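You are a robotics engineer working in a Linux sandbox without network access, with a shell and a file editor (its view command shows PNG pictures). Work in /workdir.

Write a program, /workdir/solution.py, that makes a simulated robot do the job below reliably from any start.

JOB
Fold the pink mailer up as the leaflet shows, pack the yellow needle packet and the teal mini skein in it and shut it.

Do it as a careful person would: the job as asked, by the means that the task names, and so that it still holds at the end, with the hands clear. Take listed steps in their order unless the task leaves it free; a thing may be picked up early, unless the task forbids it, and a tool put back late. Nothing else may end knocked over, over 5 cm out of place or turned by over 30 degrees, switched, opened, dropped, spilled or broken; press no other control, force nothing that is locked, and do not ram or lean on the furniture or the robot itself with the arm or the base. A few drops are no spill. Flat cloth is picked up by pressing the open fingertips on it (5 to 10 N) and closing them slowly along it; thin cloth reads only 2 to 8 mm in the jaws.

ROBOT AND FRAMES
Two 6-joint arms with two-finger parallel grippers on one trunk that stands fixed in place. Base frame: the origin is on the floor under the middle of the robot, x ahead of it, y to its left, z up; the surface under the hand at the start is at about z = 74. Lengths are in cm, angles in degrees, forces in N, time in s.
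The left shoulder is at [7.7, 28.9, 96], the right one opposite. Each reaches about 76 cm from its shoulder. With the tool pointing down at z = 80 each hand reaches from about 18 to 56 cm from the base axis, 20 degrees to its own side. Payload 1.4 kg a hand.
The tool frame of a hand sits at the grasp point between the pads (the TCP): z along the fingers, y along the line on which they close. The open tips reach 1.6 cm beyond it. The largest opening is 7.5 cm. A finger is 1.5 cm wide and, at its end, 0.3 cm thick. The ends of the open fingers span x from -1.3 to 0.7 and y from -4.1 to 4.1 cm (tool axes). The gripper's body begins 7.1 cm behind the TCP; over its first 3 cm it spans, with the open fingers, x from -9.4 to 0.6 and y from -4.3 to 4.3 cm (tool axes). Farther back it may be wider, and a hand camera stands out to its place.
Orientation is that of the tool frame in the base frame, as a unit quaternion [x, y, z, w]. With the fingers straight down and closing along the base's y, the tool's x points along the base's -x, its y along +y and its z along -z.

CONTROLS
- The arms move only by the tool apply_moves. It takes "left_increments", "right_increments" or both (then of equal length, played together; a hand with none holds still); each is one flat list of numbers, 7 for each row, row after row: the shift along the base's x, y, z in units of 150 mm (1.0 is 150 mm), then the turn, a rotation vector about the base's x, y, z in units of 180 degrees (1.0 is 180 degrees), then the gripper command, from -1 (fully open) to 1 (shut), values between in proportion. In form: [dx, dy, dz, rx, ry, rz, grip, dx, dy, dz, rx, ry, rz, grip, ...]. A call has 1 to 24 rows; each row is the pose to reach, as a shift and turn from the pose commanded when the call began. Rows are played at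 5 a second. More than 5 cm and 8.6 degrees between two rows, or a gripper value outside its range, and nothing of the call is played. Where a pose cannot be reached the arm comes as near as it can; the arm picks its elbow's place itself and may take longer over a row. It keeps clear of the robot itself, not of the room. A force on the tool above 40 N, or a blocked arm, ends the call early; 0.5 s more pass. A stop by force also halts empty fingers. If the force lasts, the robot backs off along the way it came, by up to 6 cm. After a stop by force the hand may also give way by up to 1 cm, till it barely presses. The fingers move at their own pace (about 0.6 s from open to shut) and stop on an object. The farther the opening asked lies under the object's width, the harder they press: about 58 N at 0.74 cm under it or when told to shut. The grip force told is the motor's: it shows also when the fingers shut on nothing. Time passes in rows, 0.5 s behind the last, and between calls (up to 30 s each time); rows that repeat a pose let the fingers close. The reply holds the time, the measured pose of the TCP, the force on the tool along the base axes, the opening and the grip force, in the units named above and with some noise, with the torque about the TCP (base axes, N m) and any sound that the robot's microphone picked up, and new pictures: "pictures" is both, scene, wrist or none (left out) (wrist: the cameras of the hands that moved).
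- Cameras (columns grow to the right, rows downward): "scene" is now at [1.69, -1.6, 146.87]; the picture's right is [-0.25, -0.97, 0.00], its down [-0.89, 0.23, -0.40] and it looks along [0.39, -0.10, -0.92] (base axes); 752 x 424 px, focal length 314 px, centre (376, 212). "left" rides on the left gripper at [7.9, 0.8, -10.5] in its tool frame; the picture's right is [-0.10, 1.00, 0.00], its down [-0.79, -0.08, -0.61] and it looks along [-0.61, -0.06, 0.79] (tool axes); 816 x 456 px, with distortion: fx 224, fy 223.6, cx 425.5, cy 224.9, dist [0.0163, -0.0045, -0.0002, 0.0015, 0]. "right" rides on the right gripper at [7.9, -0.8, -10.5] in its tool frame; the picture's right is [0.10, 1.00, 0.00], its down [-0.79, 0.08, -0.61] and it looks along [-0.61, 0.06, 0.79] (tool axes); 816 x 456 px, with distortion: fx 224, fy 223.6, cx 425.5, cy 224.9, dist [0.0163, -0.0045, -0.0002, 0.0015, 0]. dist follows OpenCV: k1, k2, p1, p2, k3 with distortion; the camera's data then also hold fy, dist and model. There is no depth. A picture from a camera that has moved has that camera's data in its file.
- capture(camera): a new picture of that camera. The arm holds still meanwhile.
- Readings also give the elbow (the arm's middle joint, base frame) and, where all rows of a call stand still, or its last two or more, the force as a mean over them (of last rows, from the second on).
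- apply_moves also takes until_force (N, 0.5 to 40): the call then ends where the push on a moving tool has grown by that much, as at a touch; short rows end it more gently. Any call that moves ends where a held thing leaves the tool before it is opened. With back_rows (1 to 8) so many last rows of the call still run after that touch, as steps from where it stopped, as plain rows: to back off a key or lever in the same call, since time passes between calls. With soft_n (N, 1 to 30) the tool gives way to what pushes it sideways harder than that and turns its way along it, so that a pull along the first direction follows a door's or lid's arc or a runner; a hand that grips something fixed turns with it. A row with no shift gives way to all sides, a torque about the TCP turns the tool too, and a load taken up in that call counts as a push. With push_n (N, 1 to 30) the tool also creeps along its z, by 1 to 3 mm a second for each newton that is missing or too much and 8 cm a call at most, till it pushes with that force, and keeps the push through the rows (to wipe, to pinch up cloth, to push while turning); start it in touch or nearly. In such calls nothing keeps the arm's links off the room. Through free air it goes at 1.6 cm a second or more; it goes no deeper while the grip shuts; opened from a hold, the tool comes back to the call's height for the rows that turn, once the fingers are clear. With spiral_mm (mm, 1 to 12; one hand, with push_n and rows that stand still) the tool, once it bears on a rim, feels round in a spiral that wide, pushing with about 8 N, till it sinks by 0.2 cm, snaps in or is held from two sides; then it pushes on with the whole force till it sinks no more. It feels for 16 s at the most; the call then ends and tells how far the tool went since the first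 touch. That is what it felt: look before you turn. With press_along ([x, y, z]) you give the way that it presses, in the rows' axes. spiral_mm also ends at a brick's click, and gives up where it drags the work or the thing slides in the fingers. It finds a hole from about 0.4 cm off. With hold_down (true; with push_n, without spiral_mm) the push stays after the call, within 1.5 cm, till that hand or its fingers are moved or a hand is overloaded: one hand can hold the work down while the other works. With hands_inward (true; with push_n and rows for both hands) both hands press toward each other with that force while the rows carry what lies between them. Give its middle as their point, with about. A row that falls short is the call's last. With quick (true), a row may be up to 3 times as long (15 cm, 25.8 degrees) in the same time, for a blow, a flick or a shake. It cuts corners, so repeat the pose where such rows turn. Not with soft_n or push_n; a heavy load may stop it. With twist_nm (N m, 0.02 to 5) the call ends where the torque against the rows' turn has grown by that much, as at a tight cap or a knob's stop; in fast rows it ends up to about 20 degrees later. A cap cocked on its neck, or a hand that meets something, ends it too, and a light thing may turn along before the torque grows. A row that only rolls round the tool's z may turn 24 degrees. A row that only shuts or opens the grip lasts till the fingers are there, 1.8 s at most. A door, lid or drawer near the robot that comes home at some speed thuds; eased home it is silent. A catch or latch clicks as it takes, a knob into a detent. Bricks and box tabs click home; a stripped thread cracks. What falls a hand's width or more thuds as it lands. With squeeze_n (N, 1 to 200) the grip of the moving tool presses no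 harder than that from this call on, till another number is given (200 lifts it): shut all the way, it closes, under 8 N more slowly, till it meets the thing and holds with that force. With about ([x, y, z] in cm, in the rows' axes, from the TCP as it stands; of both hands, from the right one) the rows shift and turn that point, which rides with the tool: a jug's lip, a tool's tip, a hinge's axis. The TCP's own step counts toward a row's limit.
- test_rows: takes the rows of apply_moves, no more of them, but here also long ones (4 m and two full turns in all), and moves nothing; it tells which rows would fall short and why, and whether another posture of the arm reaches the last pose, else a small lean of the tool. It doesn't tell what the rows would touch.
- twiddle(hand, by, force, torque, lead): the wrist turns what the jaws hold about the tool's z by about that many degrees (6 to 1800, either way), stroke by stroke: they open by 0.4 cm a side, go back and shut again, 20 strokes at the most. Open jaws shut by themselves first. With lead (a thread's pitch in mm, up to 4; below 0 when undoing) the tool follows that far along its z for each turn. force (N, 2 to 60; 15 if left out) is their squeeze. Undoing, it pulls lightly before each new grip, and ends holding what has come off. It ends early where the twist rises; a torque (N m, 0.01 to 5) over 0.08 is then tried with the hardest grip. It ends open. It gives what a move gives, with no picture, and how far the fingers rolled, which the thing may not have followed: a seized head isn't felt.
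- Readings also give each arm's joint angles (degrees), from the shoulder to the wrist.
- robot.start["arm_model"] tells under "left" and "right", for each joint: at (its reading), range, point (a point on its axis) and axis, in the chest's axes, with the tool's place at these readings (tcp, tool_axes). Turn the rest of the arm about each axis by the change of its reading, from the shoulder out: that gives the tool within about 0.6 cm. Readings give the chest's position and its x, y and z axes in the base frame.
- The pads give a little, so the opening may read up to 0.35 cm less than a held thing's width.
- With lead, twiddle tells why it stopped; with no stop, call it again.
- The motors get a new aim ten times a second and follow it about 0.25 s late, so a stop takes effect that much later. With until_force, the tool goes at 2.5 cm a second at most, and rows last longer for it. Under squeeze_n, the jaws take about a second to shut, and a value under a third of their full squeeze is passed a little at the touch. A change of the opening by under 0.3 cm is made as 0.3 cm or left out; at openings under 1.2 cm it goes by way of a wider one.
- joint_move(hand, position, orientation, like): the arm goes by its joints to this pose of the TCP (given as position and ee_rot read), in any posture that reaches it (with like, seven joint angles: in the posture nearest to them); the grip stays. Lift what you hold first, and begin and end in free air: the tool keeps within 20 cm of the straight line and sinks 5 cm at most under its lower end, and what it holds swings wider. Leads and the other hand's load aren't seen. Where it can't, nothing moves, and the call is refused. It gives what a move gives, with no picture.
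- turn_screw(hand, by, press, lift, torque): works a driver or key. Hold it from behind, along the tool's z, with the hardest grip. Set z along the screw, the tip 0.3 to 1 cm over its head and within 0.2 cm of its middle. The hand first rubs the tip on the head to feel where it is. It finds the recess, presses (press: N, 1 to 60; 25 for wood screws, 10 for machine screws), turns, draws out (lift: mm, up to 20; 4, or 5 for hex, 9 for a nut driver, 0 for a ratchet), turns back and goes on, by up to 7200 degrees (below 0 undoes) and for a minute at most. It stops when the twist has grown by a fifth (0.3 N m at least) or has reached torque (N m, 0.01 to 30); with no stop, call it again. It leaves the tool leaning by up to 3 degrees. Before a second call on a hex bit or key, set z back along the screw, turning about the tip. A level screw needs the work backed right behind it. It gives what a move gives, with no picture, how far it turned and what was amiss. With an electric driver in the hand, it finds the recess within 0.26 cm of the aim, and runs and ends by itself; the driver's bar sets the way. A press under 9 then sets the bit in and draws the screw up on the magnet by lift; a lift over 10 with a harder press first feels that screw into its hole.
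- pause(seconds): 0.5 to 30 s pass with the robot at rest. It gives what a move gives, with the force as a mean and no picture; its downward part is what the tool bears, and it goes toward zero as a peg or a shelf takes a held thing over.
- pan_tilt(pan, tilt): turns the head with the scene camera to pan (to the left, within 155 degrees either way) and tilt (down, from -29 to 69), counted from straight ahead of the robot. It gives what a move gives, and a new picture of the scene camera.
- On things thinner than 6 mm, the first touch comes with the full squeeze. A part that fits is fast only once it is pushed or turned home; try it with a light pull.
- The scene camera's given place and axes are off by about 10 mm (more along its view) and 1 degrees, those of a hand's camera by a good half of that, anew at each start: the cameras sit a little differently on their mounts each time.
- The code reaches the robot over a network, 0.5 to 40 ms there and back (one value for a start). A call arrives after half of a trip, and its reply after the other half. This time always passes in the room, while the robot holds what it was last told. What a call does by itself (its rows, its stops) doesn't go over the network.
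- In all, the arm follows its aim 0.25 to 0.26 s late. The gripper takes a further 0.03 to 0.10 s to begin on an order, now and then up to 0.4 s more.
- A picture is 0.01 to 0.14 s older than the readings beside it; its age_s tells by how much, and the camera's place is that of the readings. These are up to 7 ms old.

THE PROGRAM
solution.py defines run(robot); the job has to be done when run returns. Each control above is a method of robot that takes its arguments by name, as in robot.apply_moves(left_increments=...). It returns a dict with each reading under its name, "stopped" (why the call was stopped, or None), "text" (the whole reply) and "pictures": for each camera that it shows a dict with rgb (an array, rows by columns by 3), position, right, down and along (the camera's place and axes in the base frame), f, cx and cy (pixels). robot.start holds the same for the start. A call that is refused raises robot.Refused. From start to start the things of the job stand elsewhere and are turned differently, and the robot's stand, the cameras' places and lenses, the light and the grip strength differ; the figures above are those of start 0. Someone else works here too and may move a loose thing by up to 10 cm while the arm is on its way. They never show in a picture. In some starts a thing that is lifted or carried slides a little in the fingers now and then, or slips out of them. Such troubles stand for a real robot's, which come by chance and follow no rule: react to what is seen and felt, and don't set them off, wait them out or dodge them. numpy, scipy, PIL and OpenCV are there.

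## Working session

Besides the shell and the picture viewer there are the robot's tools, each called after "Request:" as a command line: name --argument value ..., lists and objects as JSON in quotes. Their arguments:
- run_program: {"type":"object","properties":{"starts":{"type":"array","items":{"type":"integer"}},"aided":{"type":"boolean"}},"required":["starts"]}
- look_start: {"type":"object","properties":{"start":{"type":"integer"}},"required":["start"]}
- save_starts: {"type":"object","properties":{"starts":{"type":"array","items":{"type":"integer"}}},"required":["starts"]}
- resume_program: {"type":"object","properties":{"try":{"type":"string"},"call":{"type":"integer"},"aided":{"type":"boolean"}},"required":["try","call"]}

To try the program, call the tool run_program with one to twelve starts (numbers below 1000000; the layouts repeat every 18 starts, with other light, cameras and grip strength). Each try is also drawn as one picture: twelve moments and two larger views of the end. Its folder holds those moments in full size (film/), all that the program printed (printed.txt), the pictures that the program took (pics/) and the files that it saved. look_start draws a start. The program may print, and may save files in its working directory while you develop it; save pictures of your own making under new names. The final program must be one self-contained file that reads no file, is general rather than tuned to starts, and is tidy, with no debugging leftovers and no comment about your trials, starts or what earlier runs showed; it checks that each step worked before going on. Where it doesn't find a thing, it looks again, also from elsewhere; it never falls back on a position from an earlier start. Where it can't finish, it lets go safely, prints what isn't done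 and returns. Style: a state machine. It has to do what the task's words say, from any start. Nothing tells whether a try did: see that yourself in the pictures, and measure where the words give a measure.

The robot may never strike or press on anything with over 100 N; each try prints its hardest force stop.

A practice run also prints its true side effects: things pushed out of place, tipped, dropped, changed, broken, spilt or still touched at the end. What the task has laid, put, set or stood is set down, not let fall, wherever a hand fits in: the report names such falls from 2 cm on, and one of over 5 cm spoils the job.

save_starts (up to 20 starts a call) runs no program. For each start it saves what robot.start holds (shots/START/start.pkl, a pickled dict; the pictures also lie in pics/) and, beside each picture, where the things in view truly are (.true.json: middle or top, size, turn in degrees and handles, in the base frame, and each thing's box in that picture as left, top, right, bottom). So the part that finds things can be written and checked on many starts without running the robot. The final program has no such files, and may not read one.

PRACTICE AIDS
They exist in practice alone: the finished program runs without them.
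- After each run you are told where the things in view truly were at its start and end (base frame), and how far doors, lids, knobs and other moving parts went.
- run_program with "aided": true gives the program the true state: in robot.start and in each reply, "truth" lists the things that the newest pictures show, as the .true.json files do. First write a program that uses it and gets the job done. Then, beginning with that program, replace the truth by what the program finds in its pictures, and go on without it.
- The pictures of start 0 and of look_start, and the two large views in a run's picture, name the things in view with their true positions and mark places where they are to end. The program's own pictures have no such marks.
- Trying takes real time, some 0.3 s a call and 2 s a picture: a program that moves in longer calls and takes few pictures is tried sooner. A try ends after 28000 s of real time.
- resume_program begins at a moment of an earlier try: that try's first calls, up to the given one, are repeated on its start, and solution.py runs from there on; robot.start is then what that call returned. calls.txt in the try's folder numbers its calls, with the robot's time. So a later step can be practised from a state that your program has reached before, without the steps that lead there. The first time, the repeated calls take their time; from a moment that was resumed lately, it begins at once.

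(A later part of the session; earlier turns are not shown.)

```bash
cd /workdir; cat job.py
```

```text
from lib3 import *

# ---------------------------------------------------------------- the job
# Points and attitudes are written for the right hand; Rig.on mirrors them for the left.

SQUARE = -90.
WALLS_X, TRAY_X = 44., 36.5
HINGE = np.array([0, 5.9, 6.455])
PALM = np.array([.4, 0, -7.])
HAND_CORNERS = np.array([[x, y, z] for x, z in ((.6, -6.3), (-9.4, -6.3), (-9.4, -9.5), (10.4, -10.4), (10.4, -13.3))
                         for y in ((-1.5, 1.5) if x > 1 else (-4.3, 4.3))])


def cos_sin(degrees):
    return np.cos(np.radians(degrees)), np.sin(np.radians(degrees))


def item_pose(place, tilt, height, width):
    """The hand's pose at an item that lies at x, y, yaw; tilt is its orientation relative to the item."""
    R = turn(2, place[2]) @ tilt
    return Pose([place[0], place[1], TABLE + height] - R @ TIP, R, width)


def differ(first, second, distance, angle):
    """Whether two places (x, y, yaw) of an item differ by more than this."""
    return np.hypot(*(first - second)[:2]) > distance or abs(wrap(2 * (first[2] - second[2]))) > 2 * angle


def side_wall_point(angles, distance):
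    """u, v, z of a point on the inner side wall, this far from its crease, and the wall's direction there."""
    point, direction = np.array([9.33, 0, CARD / 2]), 0
    for angle, length in zip(angles, (6.3, .7, distance)):
        direction += angle
        point = point + length * np.insert(cos_sin(direction), 1, 0)
    return point, direction


def plan_mask(polygons, margin):
    """What these polygons cover from above, with a margin in cm, on the grid PLAN_X, PLAN_Y."""
    mask = np.zeros(PLAN_X.shape, np.uint8)
    for polygon in polygons:
        cv2.fillPoly(mask, [np.round(2 * (polygon[:, 1::-1] - [PLAN_Y[0, 0], PLAN_X[0, 0]])).astype(np.int32)], 1)
    return cv2.dilate(mask, cv2.getStructuringElement(cv2.MORPH_ELLIPSE, (int(4 * margin) + 1,) * 2)) > 0


class Job(Rig):
    """State machine. Each state does one step; then the robot looks, and what it sees decides the next state."""

    def __init__(self, robot):
        super().__init__(robot)
        self.items, self.locked, self.tries = {}, set(), {}
        self.outcomes, self.exits, self.clicks = [{}], {}, 0
        self.table, self.flat_x, self.near_edge, self.calibrated = None, None, None, False

    def call(self, control, **arguments):
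        reply = super().call(control, **arguments)
        self.clicks += reply['text'].count('click')
        return reply

    # ------------------------------------------------------------ state machine

    def run(self):
        state = self.next_state()
        while state:
            self.tries[state] = self.tries.get(state, 0) + 1
            if self.tries[state] > (9 if state == ('align',) else 5):
                return print('Not done: gave up at the step', *state)
            self.step(state)
            state = self.next_state()
        print('Done: the mailer is folded, packed and shut.')

    def step(self, state):
        self.outcomes = [{}]
        try:
            getattr(self, state[0])(*state[1:])
        except Trouble as trouble:
            print(*state, 'was cut short:', trouble)
            self.back_off()
        self.withdraw()
        if self.calibrated:
            self.review()

    def next_state(self):
        angle, tried = self.belief.angle, lambda *state: self.tries.get(state, 0)
        if self.table is None:
            return 'explore',
        if not self.calibrated:
            return 'calibrate',
        if len(self.locked) == 2 and angle('lid') > 84 and all(map(self.is_packed, ITEMS)):
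            return None
        for name in ITEMS:
            if name not in self.items:
                return 'search', name
            if not self.is_packed(name) and self.is_in_the_way(name):
                return 'park', name
        if angle('back') < 20:
            return ('lift_back',) if self.stands_at(self.flat_x, 1.3, 3) else ('align',)
        if not self.locked:
            if angle('back') < 62 or angle('front') < 30 and not self.stands_at(WALLS_X, 3, 8):
                return 'set_back',
            if angle('front') < 62:
                return 'raise_front',
        if len(self.locked) < 2:
            if not self.stands_at(WALLS_X + 1, 4, 9):
                return 'shift', WALLS_X
            sides = [side for side in ('right', 'left') if side not in self.locked]
            for side in sides:
                if min(angle(side + ' back ear'), angle(side + ' front ear')) < 60:
                    return 'fold_ears', side
            if not tried('square_up'):
                return 'square_up',
            return 'roll_side', sides[0]
        if angle('flap') < 45:
            return 'bend_flap',
        for side in ('right', 'left'):
            if angle(side + ' wing') < 87:
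                return 'bend_wing', side
        if not self.stands_at(TRAY_X, 2, 6):
            return 'shift', TRAY_X
        for name in ITEMS:
            if not self.is_packed(name):
                return 'pack', name
        return 'shut',

    def stands_at(self, x, within, within_yaw):
        pose = self.belief.x[Belief.POSE]
        return abs(pose[0] - x) < within and abs(pose[1]) < 1.5 * within and abs(wrap(pose[5] - SQUARE)) < within_yaw

    def foresee(self, *outcomes):
        """Notes how the step may leave the panels; it may also leave them as they are."""
        self.outcomes = [*outcomes, {panel: self.belief.angle(panel) for panel in outcomes[0]}]

    # ------------------------------------------------------------ looking

    def lookout(self, side):
        """A pose beside the mailer from which the hand's camera sees all of it."""
        x, y = self.belief.frame()[0][:2]
        R = turn(2, SQUARE) @ attitude(10, 20, 10)
        R = R if side == 'right' else R * np.outer([1, -1, 1], [1, -1, 1])
        tip = [np.clip(x, 34, 47) - 5, np.clip(y, -10, 10) + 19 * SIGN[side], TABLE + 14]
        return Pose(tip - R @ TIP, R, 7.5)

    def move_aside(self):
        self.move(squeeze=200, **{side: Pose([28, 40 * s, 102], DOWN, 7.5) for side, s in SIGN.items()})

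    def back_off(self):
        """Eases off, loosens the grip and draws back each hand that has no way out of its own."""
        for side, arm in self.arms.items():
            if side not in self.exits:
                now = self.pose(side).moved(width=min(7.5, self.reading[side + '_grip_width'] + 1.5))
                try:
                    self.move(step=1.5, squeeze=200, **{side: [now, now.moved([0, 0, 3] - 5 * now.R[:, 2])]})
                except Trouble as trouble:
                    print('Could not draw back:', trouble)

    def withdraw(self):
        """Takes the working hand away from the mailer, then the one that holds it."""
        for side in sorted(SIGN, key=lambda side: side in self.exits):
            for path in self.exits.pop(side, []) + [self.lookout(side)]:
                try:
                    self.move(step=1.5 if isinstance(path, list) else 3, squeeze=200, **{side: path})
                except Trouble as trouble:
                    print('Could not withdraw:', trouble)
        for side in SIGN:
            self.get_in_step(side)

    def review(self):
        """Finds out where the mailer and the items are and how the panels stand."""
        belief = self.belief
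        views = [self.view(camera) for camera in ('scene', 'left', 'right')]
        belief.unsettle(1.5)
        belief.choose(views, self.outcomes)
        if belief.misfit(views[0]) > .12:
            belief.locate(views[0])
            belief.choose(views, self.outcomes)
        sights = [(view, *belief.camera(view)) for view in views]
        for name in ITEMS:
            place, known = find_item(name, sights), self.items.get(name)
            if place is not None and (known is None or
                                      item_support(name, place, sights) > item_support(name, known, sights) + 6):
                self.items[name] = place

    def glance(self, camera):
        """Looks again just before a touch."""
        belief, view = self.belief, self.view(camera)
        start, before = None, belief.frame()[0]
        belief.loosen(.2, .5)
        if belief.misfit(view) > .06:
            belief.loosen(1, 2)
            start = belief.aim_cameras([view])
        x, cov, _ = belief.fit([view], (8, 5, 3, 3), start)
        if belief.misfit(view, x) > .12 or np.linalg.norm(belief.frame(x)[0] - before) > 2:
            raise Trouble('the mailer is no longer where it was')
        belief.x, belief.cov = x, cov

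    def explore(self):
        """Finds the blank, and how much of the table is free."""
        self.move_aside()
        pan, tilt = ((0, 60), (0, 50), (20, 60), (-20, 60), (0, 68))[self.tries['explore',] - 1]
        self.call('pan_tilt', pan=pan, tilt=tilt)
        view = self.view('scene')
        self.belief = Belief()
        self.belief.locate(view)
        self.belief.fit_silhouette([view], {})
        self.belief.update([view], (12, 8, 5, 3, 3))
        if self.belief.misfit(view) > .12:
            raise Trouble('the blank is not in view')
        seen = view.plan(np.any(list(view.colours.values()), 0), *self.belief.camera(view)) > .5
        seen = cv2.morphologyEx(seen.astype('u1'), cv2.MORPH_CLOSE, np.ones((5, 5), 'u1'))
        seen = cv2.morphologyEx(seen, cv2.MORPH_OPEN, np.ones((9, 9), 'u1'))
        outline = max(cv2.findContours(seen, cv2.RETR_EXTERNAL, cv2.CHAIN_APPROX_SIMPLE)[0], key=cv2.contourArea)
        self.table = cv2.fillPoly(np.zeros_like(seen), [cv2.convexHull(outline)], 1) > 0
        ahead, strip = PLAN_X[:, 0], abs(PLAN_Y[0]) < 13
        self.near_edge = ahead[self.table[:, strip].all(1).argmax()]
        far = np.append(ahead[(ahead > 56) & (seen[:, strip].mean(1) < .85)], 90)[0]
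        self.flat_x = float(np.clip(max(min(far - 32, 32.5), self.near_edge + 5), 30.5, 34))

    def calibrate(self):
        """Looks at the flat blank from many sides to learn how far hands and cameras are from their readings."""
        x, y = self.belief.frame()[0][:2]
        middle = np.array([np.clip(x, 37, 42), np.clip(y, -6, 6), TABLE])
        for side, s in SIGN.items():
            views = []
            for u, v, z, yaw, inward, ahead in ((10, -3, 13, 20, 0, 0), (9, 1, 8, 80, 15, 0), (6, 3, 7, 40, 35, 10),
                                                (6, 0, 8, -10, 30, 0), (9, 0, 7, 0, -10, 20), (12, 3, 18, 90, 40, -5)):
                R = turn(2, SQUARE) @ attitude(yaw, inward, ahead) * np.outer([1, -s, 1], [1, -s, 1])
                self.move(**{side: Pose(middle + [v, s * u, z] - R @ TIP, R, 7.5)})
                views.append(self.view(side))
            self.move(**{side: self.lookout(side)})
            if not self.belief.calibrate(views):
                self.belief, self.table = Belief(), None
                raise Trouble(f'the views of the {side} hand do not fit together')
        self.calibrated = True

    # ------------------------------------------------------------ the items

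    def is_packed(self, name):
        origin, frame = self.belief.frame()
        u, v = (self.items[name][:2] - origin[:2]) @ frame[:2, :2] if name in self.items else (99, 99)
        return len(self.locked) == 2 and abs(u) < 8 and abs(v) < 5.3

    def work_area(self):
        """Where the mailer and the hands will pass, on the grid PLAN_X, PLAN_Y."""
        area = (abs(PLAN_Y) < 28) | (abs(PLAN_Y) < 35) & (PLAN_X > 42)
        if self.belief.angle('back') < 20:
            now, trial = self.belief.x[Belief.POSE], self.belief.x.copy()
            for part in np.linspace(0, 1, 13):
                trial[Belief.POSE] = now + part * ([self.flat_x, 0, *now[2:5], SQUARE] - now)
                area |= plan_mask(self.belief.polygons(trial), 1.5)
        return area

    def is_in_the_way(self, name):
        if self.choose_grasp(name) is None:
            return True
        return len(self.locked) < 2 and np.any(self.work_area() & plan_mask(item_faces(name, self.items[name]), 0))

    def reaches(self, side, pose):
        """Whether the arm gets to this pose with room to spare and clear of the robot's stand."""
        q, corners = self.joints_for(side, pose), pose.p + HAND_CORNERS @ pose.R.T
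        return joint_margin(q) > 4 and q[2] > 28 and not np.any((corners[:, 0] < 17.5) & (corners[:, 2] < 87))

    def meets_mailer(self, pose):
        """Whether a hand in this pose is too near to a raised panel."""
        origin, frame = self.belief.frame()
        rim = rim_points(np.zeros(3), self.belief.x[Belief.ANGLES])[1]
        x, y, z = ((origin + rim[rim[:, 2] > 1] @ frame.T - pose.p) @ pose.R).T
        beside = (x > np.maximum(1.3 * z - 3.5, -10.5)) & (x < np.where(z < -9, 11.5, 1.5))
        return np.any(beside & (abs(y) < 6) & (z < 2.5))

    def choose_grasp(self, name, spot=None):
        """The hand, flip and tilt that suit best to carry the item to a spot, else to the tray; None if none does."""
        place, options = self.items[name], []
        side = 'left' if place[1] > 0 else 'right'
        ways = itertools.product((0, 180), (15, 0, 32, -15, 45, -32), (0, 10, -10, 20, -20, 30, -30))
        for flip, lean, sway in ways if spot else ((0, 32, 0), (180, 32, 0)):
            tilt = turn(2, flip) @ turn(0, sway) @ turn(1, -lean) @ DOWN
            low, high = item_pose(place, tilt, .8, 6.5), item_pose(place, tilt, 7, 6.5)
            goal = item_pose((*(spot or (TRAY_X - 1, 18 * SIGN[side])), -flip), tilt, .8, 6.5)
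            path = [high] + [low.toward(goal, part) for part in np.linspace(0, 1, 9)]
            if all(self.reaches(side, pose) for pose in path) and not any(map(self.meets_mailer, (low, high))):
                options.append((abs(lean - 15) + 5 * abs(sway) + abs(wrap(place[2] + flip)) / 4, flip, tilt))
        return (side, *min(options, key=lambda option: option[0])[1:]) if options else None

    def take(self, name, grasp):
        """Grips the item where it lies and lifts it a little; tells where that was."""
        if grasp is None:
            raise Trouble(f'no hand gets at the {name}')
        side, _, tilt = grasp
        place = self.items.pop(name)
        self.move(**{side: item_pose(place, tilt, 7, 6.5)})
        view = self.view(side)
        found = find_item(name, [(view, *self.belief.camera(view))])
        if found is not None:
            self.items[name] = found.copy()
            found[2] = place[2] + wrap(2 * (found[2] - place[2])) / 2
        if found is None or differ(found, place, 3, 20):
            raise Trouble(f'the {name} is no longer where it was')
        self.move(step=1.5, **{side: [item_pose(found, tilt, height, 6.5) for height in (4, .8)]})
        self.move(squeeze=18, **{side: item_pose(found, tilt, .8, 0)})
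        del self.items[name]
        if not 1.2 < self.reading[side + '_grip_width'] < 4.5:
            raise Trouble(f'the {name} is not in the jaws')
        self.move(step=1.5, carrying=True, **{side: item_pose(found, tilt, 2.3, 0)})
< truncated lines 304-502 >
...(42, 9, 0), swung(42, 18, 0)])

    def set_back(self):
        """Takes the back wall by its ear, draws the blank away from the robot and overfolds the wall."""
        self.foresee({'back': 82, 'lid': 0, 'right back ear': 0}, {'back': 55, 'lid': 0, 'right back ear': 0})
        now = self.belief.angle('back')

        def at(angle, lean=None, width=0, out=0, force=0):
            R, (c, s) = attitude(-90, 30, (lean or angle) - 90), cos_sin(angle)
            return self.on('right', [12.2, 5.9 + 3.5 * c, .15 + 3.5 * s] - out * R[:, 2], R, width, (0, 0, -force))

        lean = max(now, 68)
        self.move(right=[self.on('right', (24, 6, 13), attitude(-10, 35, 5), 5), at(now, lean, 5, 8)])
        self.glance('right')
        self.move(step=1, right=at(now, lean, 5))
        self.move(squeeze=200, right=at(max(now, 55), lean))
        self.move(right=at(max(now, 72)))
        self.belief.place(WALLS_X, 0, SQUARE, 1, 3)
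        self.move(step=1, right=at(85))
        self.move(step=1, right=[at(angle, force=2) for angle in (100, 120, 135, 143)])
        self.wait(15)
        self.move(step=1, right=[at(angle) for angle in (120, 100, 82)])
        self.move(right=[at(82, width=4), at(82, width=4, out=8), self.on('right', (24, 2, 13), attitude(-30, 25, 5))])

    def raise_front(self):
        """Slides a finger under the front wall's edge and overfolds the wall."""
        self.foresee({'front': 84}, {'front': 45}, {'front': 9})
        now = self.belief.angle('front')

        def at(angle, force, gap=0):
            ahead, inward = np.interp(angle, (10, 50), (38, 45)), np.interp(angle, (20, 110), (8, 38))
            depth, width = np.interp(angle, (50, 100), (.7, 1.1)), np.interp(angle, (60, 130), (2.2, 1.3))
            (c, s), (along, up) = cos_sin(angle), cos_sin(max(angle, 90 - ahead))
            normal = np.array([0, up, along])
            point = [6, -5.9 - 6.26 * c + depth * along - gap, .15 + 6.26 * s - depth * up] - .3 * normal
            point[2] = max(point[2], floor)
            return self.on('right', point, attitude(90, inward, ahead), width, force * normal, fingertip(1, width))

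        def holder(push):
            return pinned.moved(force=pinned.force - push * self.belief.frame()[1][:, 1])

        floor, start = .7, max(now, 9)
        if now < 14:
            self.move(right=self.on('right', (10, -8, 10), attitude(60, 20), 7.5))
            self.pinch_up('right', (6, -5.9), (0, -1), 6.26, attitude(90, 25), -1, 28, 19, 26, .75)
        self.move(right=at(9, 0, 1).moved((0, 0, 3 + start / 10), 2.2))
        self.hold_base('left', -3, 2, attitude(90, 35, 2), enter=-4)
        pinned, floor = self.arms['left'].aim, self.feel_table('right', at(9, 0, 1), fingertip(1, 2.2))
        self.move(step=.7, right=at(9, 0, 1))
        self.move(step=.5, right=at(9, 3), left=holder(1))
        self.move(step=.8, right=[at(angle, 5.5) for angle in (13, 20, *range(30, 141, 10))], left=holder(2))
        self.wait(15)
        self.move(step=1, right=[at(angle, 0) for angle in range(140, 59, -20)], left=holder(0))
        self.move(right=self.arms['right'].aim.moved((-1, 0, 3)))

    # ------------------------------------------------------------ ears and side walls

    def fold_ears(self, side):
        """Pushes the two ears of one side round from behind, well past the right angle."""
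        ears = {1: side + ' back ear', -1: side + ' front ear'}
        walls = {wall: min(self.belief.angle(wall), 76) for wall in ('front', 'back')}
        self.foresee(*({ears[1]: back, ears[-1]: front, **walls} for back, front in ((85, 85), (85, 0), (0, 85))))

        def at(end, angle, force=0, shift=(0, 0, 0)):
            c, s = cos_sin(angle)
            ahead = np.interp(angle, (0, 140), (0, 25) if end > 0 else (22, -8))
            inward = np.interp(angle, (0, 60), (40, 30)) if end > 0 else 30
            point = np.add([9 + 4.3 * c + .5 * s, end * (6.3 - 4.3 * s + .5 * c), 2.6], shift)
            return self.on(side, point, attitude(-75, inward, ahead), 0, (-force * s, -force * c * end, 0))

        self.hold_base(OTHER[side], 2, .5)
        for end, ear in ears.items():
            if self.belief.angle(ear) > 60:
                continue
            if end > 0:
                self.move(**{side: [at(end, -26, shift=(8, -4, 7)), at(end, -26, shift=(5, 0, 1))]})
            else:
                self.move(**{side: at(end, -16, shift=(0, 0, 6))})
            self.move(step=1.5, **{side: at(end, -26 if end > 0 else -16)})
            self.move(step=.8, **{side: [at(end, angle, 2) for angle in (15, 30, 45, 60, 75, 90, 110, 125, 143)]})
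            self.wait(10)
            self.move(step=1.2, **{side: [at(end, angle) for angle in (120, 100, 80, 55)]})
            self.move(**{side: at(end, 55, shift=(2, 0, 6))})

    def square_up(self):
        """Pulls back and front wall upright by two ears, so that the side walls will roll over the ears."""
        self.foresee({'back': 84, 'front': 84})
        grips = {side: (end, self.belief.angle(wall), self.belief.angle(f'{side} {wall} ear'))
                 for side, end, wall in (('left', 1, 'back'), ('right', -1, 'front'))}

        def at(side, width, upright, out=0, force=0):
            end, wall, ear = grips[side]
            tilt, ear = turn(0, 0 if upright else end * (wall - 90)), 90 if upright else ear
            R, (c, s) = tilt @ turn(2, end * (90 - ear)) @ attitude(0, 0, 42 if end > 0 else 20), cos_sin(ear)
            point = [0, end * 5.9, .15] + tilt @ [9 + 3.4 * c, -end * 3.4 * s, 3.2] - out * R[:, 2]
            return self.on(side, point, R, width, (0, 0, -force))

        self.move(**{side: at(side, 3.5, False, 7) for side in SIGN})
        self.move(step=1.2, **{side: at(side, 3.5, False) for side in SIGN})
        self.move(squeeze=200, **{side: at(side, 0, False) for side in SIGN})
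        self.move(step=.5, **{side: at(side, 0, True, force=5) for side in SIGN})
        self.wait(5)
        self.move(**{side: [at(side, 3, True), at(side, 3, True, 7)] for side in SIGN})

    def roll_side(self, side):
        """Scoops up the side panels, rolls them over the ears and presses the tabs into their slots."""
        panels = [side + ' outer', side + ' top', side + ' inner']
        self.foresee(*(dict(zip(panels, angles)) for angles in ((90, 88, 92), (55, 35, 35), (0, 0, 12))))

        def scoop(outer, bend, gap=0., force=0., depth=.9):
            point, direction = side_wall_point((outer, bend / 2, bend / 2), 6.07)
            c, s = cos_sin(max(direction, 51))
            point += [gap - depth * c + .45 * s, -.5, -depth * s - .45 * c]
            point[2] = max(point[2], floor)
            return self.on(side, point, attitude(0, 52), 0, (-force * s, 0, force * c))

        def roll(angles, distance, inward, ahead, width, force, pull=0., v=-.5):
            point, direction = side_wall_point(angles, distance)
            c, s = cos_sin(direction)
            return self.on(side, point + [.35 * s, v, -.35 * c], turn(1, inward) @ attitude(0, 0, ahead), width,
                           (pull * c - force * s, 0, pull * s + force * c), fingertip(1, width))

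        floor = .8
        if sum(map(self.belief.angle, panels)) < 8:
            self.pinch_up(side, (16.33, -2), (1, 0), 6.07, attitude(0, 0, 28), 1, 36, behind=.5)
            self.belief.expect(side + ' inner', 12, 4)
            self.move(**{side: self.lookout(side)})
        if self.locked:
            self.hold_tray(OTHER[side], WALLS_X)
        else:
            self.hold_base(OTHER[side], 3, .5)
        self.move(**{side: scoop(0, 12, 1.2).moved((0, 0, 4), 0)})
        self.glance(side)
        floor = self.feel_table(side, scoop(0, 12, 1.2))
        self.move(step=.5, **{side: [scoop(0, 8, 1), scoop(0, 10, 0, 1), scoop(5, 22, 0, 1.5), scoop(15, 26, 0, 1.5)]})
        self.move(step=.8, **{side: [
            scoop(25, 28, 0, 1.5, 1.1), roll((40, 14, 14), 4.6, 50, 10, 0, 1.5), roll((55, 8, 20), 3.8, 48, 20, 3.5, 2),
            roll((70, 8, 20), 2.9, 46, 25, 7.5, 2.5, -1), roll((88, 8, 20), 2, 45, 28, 7.5, 3, -1)]})
        self.move(step=.5, **{side: [
            roll((90, 25, 22), 2.1, 42, 30, 7.5, 5, 1), roll((90, 50, 22), 2.3, 36, 30, 7.5, 5.5, 1.5),
            roll((90, 75, 24), 2.5, 28, 30, 6.6, 5.5, 1.5), roll((90, 95, 30), 2.8, 18, 32, 5.6, 5, 1.5)]})
        self.wait(6)
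        self.move(step=.6, **{side: [roll((90, 95, 48), 3.3, 6, 36, 4.4, 3, 1, .6),
                                     roll((90, 92, 58), 3.8, 0, 38, 3.7, 2, 0, 1.2)]})
        self.press_tabs(side)

    def press_tabs(self, side):
        """Swings the inner wall home with the jaws and presses on the wall's top with the palm, till both tabs click."""
        def palm(width, height=0.):
            pose = self.on(side, (min(9.65 - width / 2, 9), -3.3, 7.3 + height), attitude(0, 0, 48), tip=PALM)
            return pose.moved(width=width, force=push)

        def bear(width, wanted, squeeze):
            for _ in range(3):
                missing = [0, 0, -wanted] + np.array(self.reading[side + '_force'])
                push[:] += np.clip(.8 * missing, [-3, -3, -12], [3, 3, 6])
                self.move(step=.3, squeeze=squeeze, **{side: palm(width)})
                if self.reading[side + '_force'][2] > wanted - 3:
                    break

        push, self.clicks = np.zeros(3), 0
        self.move(step=1, squeeze=200, **{side: palm(3.7, .6)})
        self.move(step=.4, **{side: palm(0, .3)})
        self.wait(2)
        if self.reading[side + '_grip_width'] < .55:
            raise Trouble('the side wall is not between the jaws')
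        self.move(step=.3, squeeze=7, **{side: palm(0)})
        bear(0, 26, 7)
        for width, squeeze in ((1.25, 200), (0, 200), (0, 7)) * 4:
            self.wait(3)
            if self.clicks >= 2:
                self.locked.add(side)
                self.outcomes = [{}]
                self.belief.expect('front', 89.5, .02)
                self.belief.expect('back', 88, 1)
                for panel in ('outer', 'top', 'inner', 'back ear', 'front ear'):
                    self.belief.expect(f'{side} {panel}', 90, .02)
                bear(1.25, 26, 200)
                self.wait(8)
                break
            bear(width, 28, squeeze)
        push[:] = 0
        self.move(step=1, squeeze=200, **{side: [palm(1.5), palm(2.6, 1)]})
        self.move(**{side: palm(2.6, 7)})

    # ------------------------------------------------------------ the lid

    def lid_lean(self):
        return self.belief.angle('back') + self.belief.angle('lid') - 90

    def bend_flap(self):
        """Takes the tuck flap by its corner and creases it, leaning the lid back to make room for the hand."""
        self.foresee({'flap': 62, 'lid': -10}, {'flap': 25, 'lid': -5})

        def at(lid, flap, width=0., out=0):
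            tilt = turn(0, lid + flap)
            R = tilt @ attitude(90, 55, 0)
            return self.on('right', HINGE + turn(0, lid) @ [0, 0, 11.43] + tilt @ [5, 0, 1.6] - out * R[:, 2], R, width)

        self.hold_tray('left', TRAY_X)
        lid, flap = self.lid_lean(), self.belief.angle('flap')
        self.move(right=[self.on('right', (19, 2, 20), attitude(60, 35, 0), 3.5), at(lid, flap, 3.5, 6)])
        self.glance('right')
        self.move(step=1.5, right=at(lid, flap, 3.5))
        self.move(squeeze=200, right=at(lid, flap))
        self.move(step=1.5, right=[at(lid + part * (-35 - lid), flap + part * (115 - flap))
                                   for part in np.linspace(.1, 1, 10)])
        self.wait(3)
        self.move(step=1.5, right=[at(-15, 90), at(-5, 75), at(0, 62)])
        self.move(right=[at(0, 60, 3), at(0, 60, 3, 8), self.on('right', (19, 0, 20), attitude(60, 35, 0))])

    def bend_wing(self, side):
        """Pushes a wing round from behind, well past the right angle, following the lid as it gives way."""
        self.foresee({side + ' wing': 91, 'lid': -10}, {side + ' wing': 55, 'lid': -10})

        def at(angle, force=0, out=0):
            give = np.interp(angle, (0, 25, 65, 95, 130), (0, .9, 1, .55, 0)) * most if force else 0
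            (c, s), tilt = cos_sin(angle), turn(0, self.lid_lean() - 1 + give)
            point, R = np.array([8.2 + 4.1 * c + .3 * s, .3 * c - 4.1 * s, 4.4]), tilt @ attitude(90, 72, 0)
            width = 5.5 if angle < 100 else np.interp(angle, (100, 125), (.8, 0)) - point[1]
            return self.on(side, HINGE + tilt @ point - out * R[:, 2], R, width, (-force * s, -force * max(c, 0), 0),
                           fingertip(-1, width))

        most = np.interp(self.belief.angle(side + ' wing'), (3, 12, 45), (14, 6, 1))
        self.hold_tray(OTHER[side], TRAY_X)
        self.move(**{side: [self.on(side, (21, 6, 14), attitude(90, 55, 0), 5.5), at(-22, out=5)]})
        self.glance(side)
        self.move(step=1.5, **{side: at(-22)})
        self.move(step=.8, **{side: [at(angle, 3) for angle in (*range(5, 160, 10), 160)]})
        self.wait(5 + 8 * self.tries['bend_wing', side])
        self.move(step=1.5, **{side: [at(angle) for angle in (140, 120, 100, 80)]})
        self.move(**{side: at(80, out=8)})

    def shut(self):
        """Pinches flap and lid between two fingertips, swings the flap in behind the front wall, presses the lid home."""
        self.foresee({'lid': 91, 'flap': 88}, {'lid': 45, 'flap': 72}, {'lid': 15, 'flap': 70})

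        def fork(lid, flap, width=None, force=3, height=0.):
            pitch = np.interp(lid, (-10, 0, 10, 20, 30, 40, 69), (-5, -18, -18, -15, -3, 10, 40))
            normal, crease = turn(0, lid)[:, 1], HINGE + turn(0, lid) @ [0, 0, 11.43]
            point = crease + turn(0, lid + flap) @ [0, CARD / 2, 4.4]
            width = width or ((crease - point) @ normal + CARD / 2) / (turn(0, pitch)[:, 1] @ normal)
            return self.on('right', point + [0, 0, height], attitude(90, 38, pitch), width, (0, 0, -force),
                           TIP + [0, width / 2, 0])

        def press(lid, ahead, width, force):
            return self.on('right', HINGE + turn(0, lid) @ [0, CARD / 2, 7], attitude(90, 38, ahead), width,
                           (0, 0, -force), TIP - [0, width / 2, 0])

        lid, flap = self.lid_lean(), self.belief.angle('flap')
        self.move(right=[self.on('right', (14, 2, 24), attitude(70, 30, 0), 7), fork(lid, flap, 7, 0, 2.5)])
        self.glance('right')
        self.move(step=.6, right=[fork(lid, flap, 7, 0), fork(lid + 3, (flap + 98) / 2, 7, 2), fork(lid + 7, 98, 7)])
        self.move(step=.6, right=[fork(lid + 10, 102)] + [
            fork(angle, np.interp(angle, (10, 20, 40, 50), (104, 108, 118, 120)))
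            for angle in (10, 20, 30, 40, 50, 58, 64, 69) if angle > lid + 14])
        self.move(step=.6, right=[press(69, 22, 5.2, 3), press(71, 8, 7.5, 4), press(78, 5, 7.5, 5), press(88, 5, 7.5, 5)])
        self.wait(12)
        self.move(step=1, right=press(90, 5, 7.5, 0).moved((0, 0, 5)))


def run(robot):
    Job(robot).run()
```

```bash
cd /workdir; sed -n 300,505p job.py
```

```text
        del self.items[name]
        if not 1.2 < self.reading[side + '_grip_width'] < 4.5:
            raise Trouble(f'the {name} is not in the jaws')
        self.move(step=1.5, carrying=True, **{side: item_pose(found, tilt, 2.3, 0)})
        return found

    def set_down(self, name, side, place, tilt):
        self.move(step=2, carrying=True, **{side: item_pose(place, tilt, 2.3, 0)})
        self.move(step=.7, carrying=True, **{side: item_pose(place, tilt, .8, 0)})
        self.move(squeeze=200, **{side: item_pose(place, tilt, .8, 6.5)})
        self.move(**{side: item_pose(place, tilt, 8, 6.5)})
        self.items[name] = np.array(place, float)

    def search(self, name):
        """Looks for an item that is not in view, with the arms out of the way and then from the hands."""
        attempt = self.tries['search', name] - 1
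        self.move(**{side: Pose([(28, 20, 36)[attempt % 3], (40, 48, 24)[attempt % 3] * s, 102], DOWN, 7.5)
                     for side, s in SIGN.items()})
        views = [self.view(camera) for camera in ('scene', 'left', 'right')]
        place = find_item(name, [(view, *self.belief.camera(view)) for view in views])
        if place is not None:
            self.items[name], self.tries['search', name] = place, 0

    def park(self, name):
        """Sets the item down beside the work, where it is easy to take again."""
        s = 1 if self.items[name][1] > 0 else -1
        taken = ~self.table | self.work_area()
        for other in set(self.items) - {name}:
            taken |= plan_mask(item_faces(other, self.items[other]), 5)
        crowded = cv2.blur(taken.astype('f4'), (13, 23))
        cost = np.hypot(2 * (PLAN_X - 37), PLAN_Y - 38 * s) + 300 * crowded + 100 * (PLAN_X < 36)
        spot = PLAN_X.flat[cost.argmin()], PLAN_Y.flat[cost.argmin()]
        grasp = self.choose_grasp(name, spot)
        self.take(name, grasp)
        side, flip, tilt = grasp
        self.set_down(name, side, (*spot, -flip), tilt)

    def pack(self, name):
        """Carries the item over the side wall and lays it on the tray's floor; if that fails, brings it back."""
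        self.foresee({side + ' wing': self.belief.angle(side + ' wing') - 6 for side in SIGN})
        grasp = self.choose_grasp(name)
        place = self.take(name, grasp)
        side, _, tilt = grasp
        origin, frame = self.belief.frame()
        u, opening = 2.5, self.reading[side + '_grip_width'] + 1.4
        for other in filter(self.is_packed, self.items):
            u = 2.5 * SIGN[side] * np.sign((self.items[other][:2] - origin[:2]) @ frame[:2, 0])

        def at(u, v, z, width=0.):
            return self.on(side, (u, v, z), attitude(0, 0, 32), width)

        try:
            self.glance('scene')
            self.move(step=2, carrying=True, **{side: [at(18, -1, 2.3), at(17, -2, 6), at(15, -3.5, 8.5),
                                                       at(u, -3.5, 8.5), at(u, -.6, 8.2), at(u, .4, 7)]})
            self.move(step=1, carrying=True, **{side: at(u, .4, 1.1)})
            if self.miss(side)[2] > .8:
                raise Trouble(f'the {name} does not get down to the floor')
        except Trouble:
            if self.reading[side + '_grip_width'] > 1.2:
                now = self.pose(side)
                now = now.moved((0, 0, max(0, TABLE + 10 - now.p[2])), 0)
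                self.move(step=2, carrying=True, **{side: [now, item_pose(place, tilt, 8.5, 0)]})
                self.set_down(name, side, place, tilt)
            raise
        self.move(squeeze=200, **{side: at(u, .4, 1.1, opening)})
        self.move(**{side: [at(u, -1, 6, opening), at(u, -3.5, 10, opening), at(14, -3.5, 12, opening)]})

    # ------------------------------------------------------------ holding and moving the mailer

    def align(self):
        """One stroke that drags the flat blank toward its working place, under two fingertips."""
        now = self.belief.x[Belief.POSE][[0, 1, 5]]
        way = np.array([self.flat_x, 0, SQUARE]) - now
        way *= min(1, 38 / max(abs(way[2]), 1))
        spots = np.array([(u, v, 0) for u in np.arange(-20, 21, 2.5) for v in np.arange(-10, 28, 2.5)])
        room = cv2.erode(PANEL_MASKS.any(0).astype('u1'), np.ones((31, 31), 'u1'))
        spots = spots[room[(10 * spots[:, 1] + 150).astype(int), (10 * spots[:, 0] + 250).astype(int)] > 0]
        tracks = np.array([spots @ turn(2, yaw).T + [x, y, TABLE + CARD] for x, y, yaw in
                           now + np.outer(np.linspace(0, 1, 7), way)])
        x, y = tracks[..., 0], tracks[..., 1]
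        strain = np.maximum(max(29, self.near_edge + 2) - x, x - 45).max(0).clip(0)
        apart = (y[:, :, None] - y[:, None, :]).min(0)
        worth = -abs(apart - 26) - 4 * (strain[:, None] + strain) - .3 * abs(y[3][:, None] + y[3])
        chosen = dict(zip(SIGN, np.unravel_index(worth.argmax(), worth.shape)))

        def press(side, k, height=0., force=(0, 0, 0)):
            point = tracks[k, chosen[side]]
            R = turn(1, -np.interp(point[0], (36, 52), (0, 28))) @ turn(0, -10 * SIGN[side]) @ DOWN
            return Pose(point + [0, 0, height] - R @ TIP, R, 0, force)

        def pull(side, k):
            return 6 * (.5 * unit(tracks[k, chosen[side]] - tracks[k - 1, chosen[side]]) - [0, 0, 1])

        self.move(**{side: [press(side, 0, 8), press(side, 0, 3)] for side in SIGN})
        self.glance('right')
        self.move(step=.7, **{side: [press(side, 0, .2), press(side, 0, 0, (0, 0, -6))] for side in SIGN})
        self.move(step=1, **{side: [press(side, k, 0, pull(side, k)) for k in range(1, 7)] for side in SIGN})
        self.move(step=1, **{side: press(side, 6, 0, pull(side, 6) - 3 * self.miss(side) * [1, 1, 0]) for side in SIGN})
        self.belief.place(*now + way, 1, 3)
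        self.move(step=1, **{side: [press(side, 6, .3), press(side, 6, 5)] for side in SIGN})

    def bear_down(self, side, pose, force):
        """Presses on what lies at about this pose, and goes up or down until the force read is the one wanted."""
        height = 0.
        for _ in range(3):
            self.move(step=.17, **{side: pose.moved((0, 0, height), force=(0, 0, -force))})
            excess = self.reading[side + '_force'][2] - force
            if abs(excess) < 3:
                break
            height += np.clip(excess / 30, -.3, .3)
        return self.arms[side].aim.p[2] - pose.p[2]

    def hold_base(self, side, u, v, R=attitude(90, 35, 8), enter=-1):
        """Pins the base to the table with the shut fingers; they come down where the wrist misses the flap."""
        def at(u, v, z):
            return self.on(side, (u, v, z), R, 0)

        self.move(**{side: [at(u + 5, enter, 11), at(u, enter, 3.5), at(u, v, 2)]})
        self.exits[side] = [[at(u, v, .8), at(u, v, 2), at(u, v - 1, 5)], at(u + 5, -1, 11)]
        self.move(step=.3, **{side: at(u, v, .7)})
        self.bear_down(side, at(u, v, .45), 16)

    def hold_tray(self, side, x):
        """Grips the front wall, slides the tray to this distance from the robot and presses it down."""
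        def at(width, z=3.2, force=0):
            return self.on(side, (2.6, -5.9, z), attitude(90, 42, 0), width, (0, 0, -force))

        self.move(**{side: at(4, 10)})
        self.glance(side)
        self.move(step=1.5, **{side: at(4)})
        self.move(squeeze=200, **{side: at(0)})
        if not self.stands_at(x, 1, 3):
            self.belief.place(x, 0, SQUARE, .4, 1.5)
            self.move(step=1.5, **{side: at(0)})
        self.exits[side] = [[at(0), at(4)], at(4, 10)]
        self.move(**{side: at(0, force=10)})

    def shift(self, x):
        self.hold_tray('left', x)

    def feel_table(self, side, pose, tip=TIP):
        """The height at which this fingertip just clears the table."""
        self.move(step=.6, **{side: [pose, pose.moved(force=(0, 0, -4))]})
        now = self.pose(side)
        return (now.p + now.R @ (tip * [1, -SIGN[side], 1]))[2] - TABLE + .2

    def load_on_other_finger(self, side):
        """How much of the downward push goes through the finger that is not meant to bear it."""
        R, tip = self.pose(side).R, self.arms[side].aim.tip
        moment = 100 * np.array(self.reading[side + '_wrist_torque']) - np.cross(R @ tip, self.reading[side + '_force'])
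        lever = np.cross(R[:, 1] * -2 * tip[1], [0, 0, 1])
        return moment @ lever / (lever @ lever)

    def pinch_up(self, side, crease, away, length, R, finger, top, squeeze=14, press=24, behind=.7):
        """Lifts a flat panel's edge: one finger pins the card behind the crease, the other closes on the edge."""
        away = np.array([*away, 0.])
        anchor, axis = np.array([*crease, .4]) - behind * away, np.cross(away, [0, 0, 1])

        def at(angle, width=None, force=0, height=0):
            edge = length * np.array(cos_sin(angle)) + [behind, -CARD]
            tilted = spin(axis * np.degrees(np.arctan2(edge[1], edge[0]))) @ R
            tip = fingertip(finger, width or np.linalg.norm(edge) - .15)
            return self.on(side, anchor + [0, 0, height], tilted, width or 3, (0, 0, -force), tip)

        self.move(**{side: [at(0, 7.5, height=8), at(0, 7.5, height=2.3)]})
        self.glance(side)
        self.move(step=.5, **{side: at(.5, 7.5, height=.3)})
        for start in (.5, 1.5, 2.5):
            anchor[2] += self.bear_down(side, at(start, 7.5), press)
            if self.load_on_other_finger(side) < 4:
                break
        self.move(step=.5, squeeze=squeeze, **{side: at(start, force=press)})
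        self.move(step=.4, **{side: [at(angle, force=press + 2) for angle in np.linspace(start, top, 7)[1:]]})
        self.wait(12)
        pose = self.arms[side].aim
        self.move(squeeze=200, **{side: pose.moved((0, 0, .2), 7.5)})
        self.move(**{side: pose.moved((0, 0, 4), 7.5)})

    # ------------------------------------------------------------ back and front wall

    def lift_back(self):
        """Slides a finger under the lid's right wing and swings lid and back wall up by it."""
        self.foresee({'back': 45, 'lid': 1, 'right wing': 13}, {'back': 0, 'lid': 0, 'right wing': 10})
        lower, R = fingertip(-1, 7.5), turn(2, -12) @ attitude(0, 66)

        def flat(u, z):
            return self.on('right', (u, 18.7, z), R, 7.5, tip=lower)

        def swung(angle, u, force=2.3):
            c, s = cos_sin(angle)
            return self.on('right', (u, 5.9 + 13 * c, 13 * s), turn(0, angle / 2) @ R, 7.5,
                           (0, -force * s, force * c), lower)

        if self.belief.angle('right wing') < 8 or self.tries['lift_back',] > 2:
            self.pinch_up('right', (8.2, 19), (1, 0), 5.48, attitude(0, 0, 28), 1, 35, behind=.9)
        self.move(right=flat(17, 4))
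        self.hold_base('left', 2, 0, attitude(75, 26, 20))
        floor = self.feel_table('right', flat(15.5, .6), lower)
        self.move(step=.7, right=[flat(15, floor), flat(11.2, floor)])
        self.move(step=1.5, right=[swung(4, 10, 1.5), swung(10, 8.5)] + [swung(angle, 8) for angle in range(27, 96, 17)])
        self.wait(5)
        self.move(step=1.5, right=[swung(80, 8, 0), swung(60, 8, 0), swung(42, 9, 0), swung(42, 18, 0)])

    def set_back(self):
        """Takes the back wall by its ear, draws the blank away from the robot and overfolds the wall."""
```

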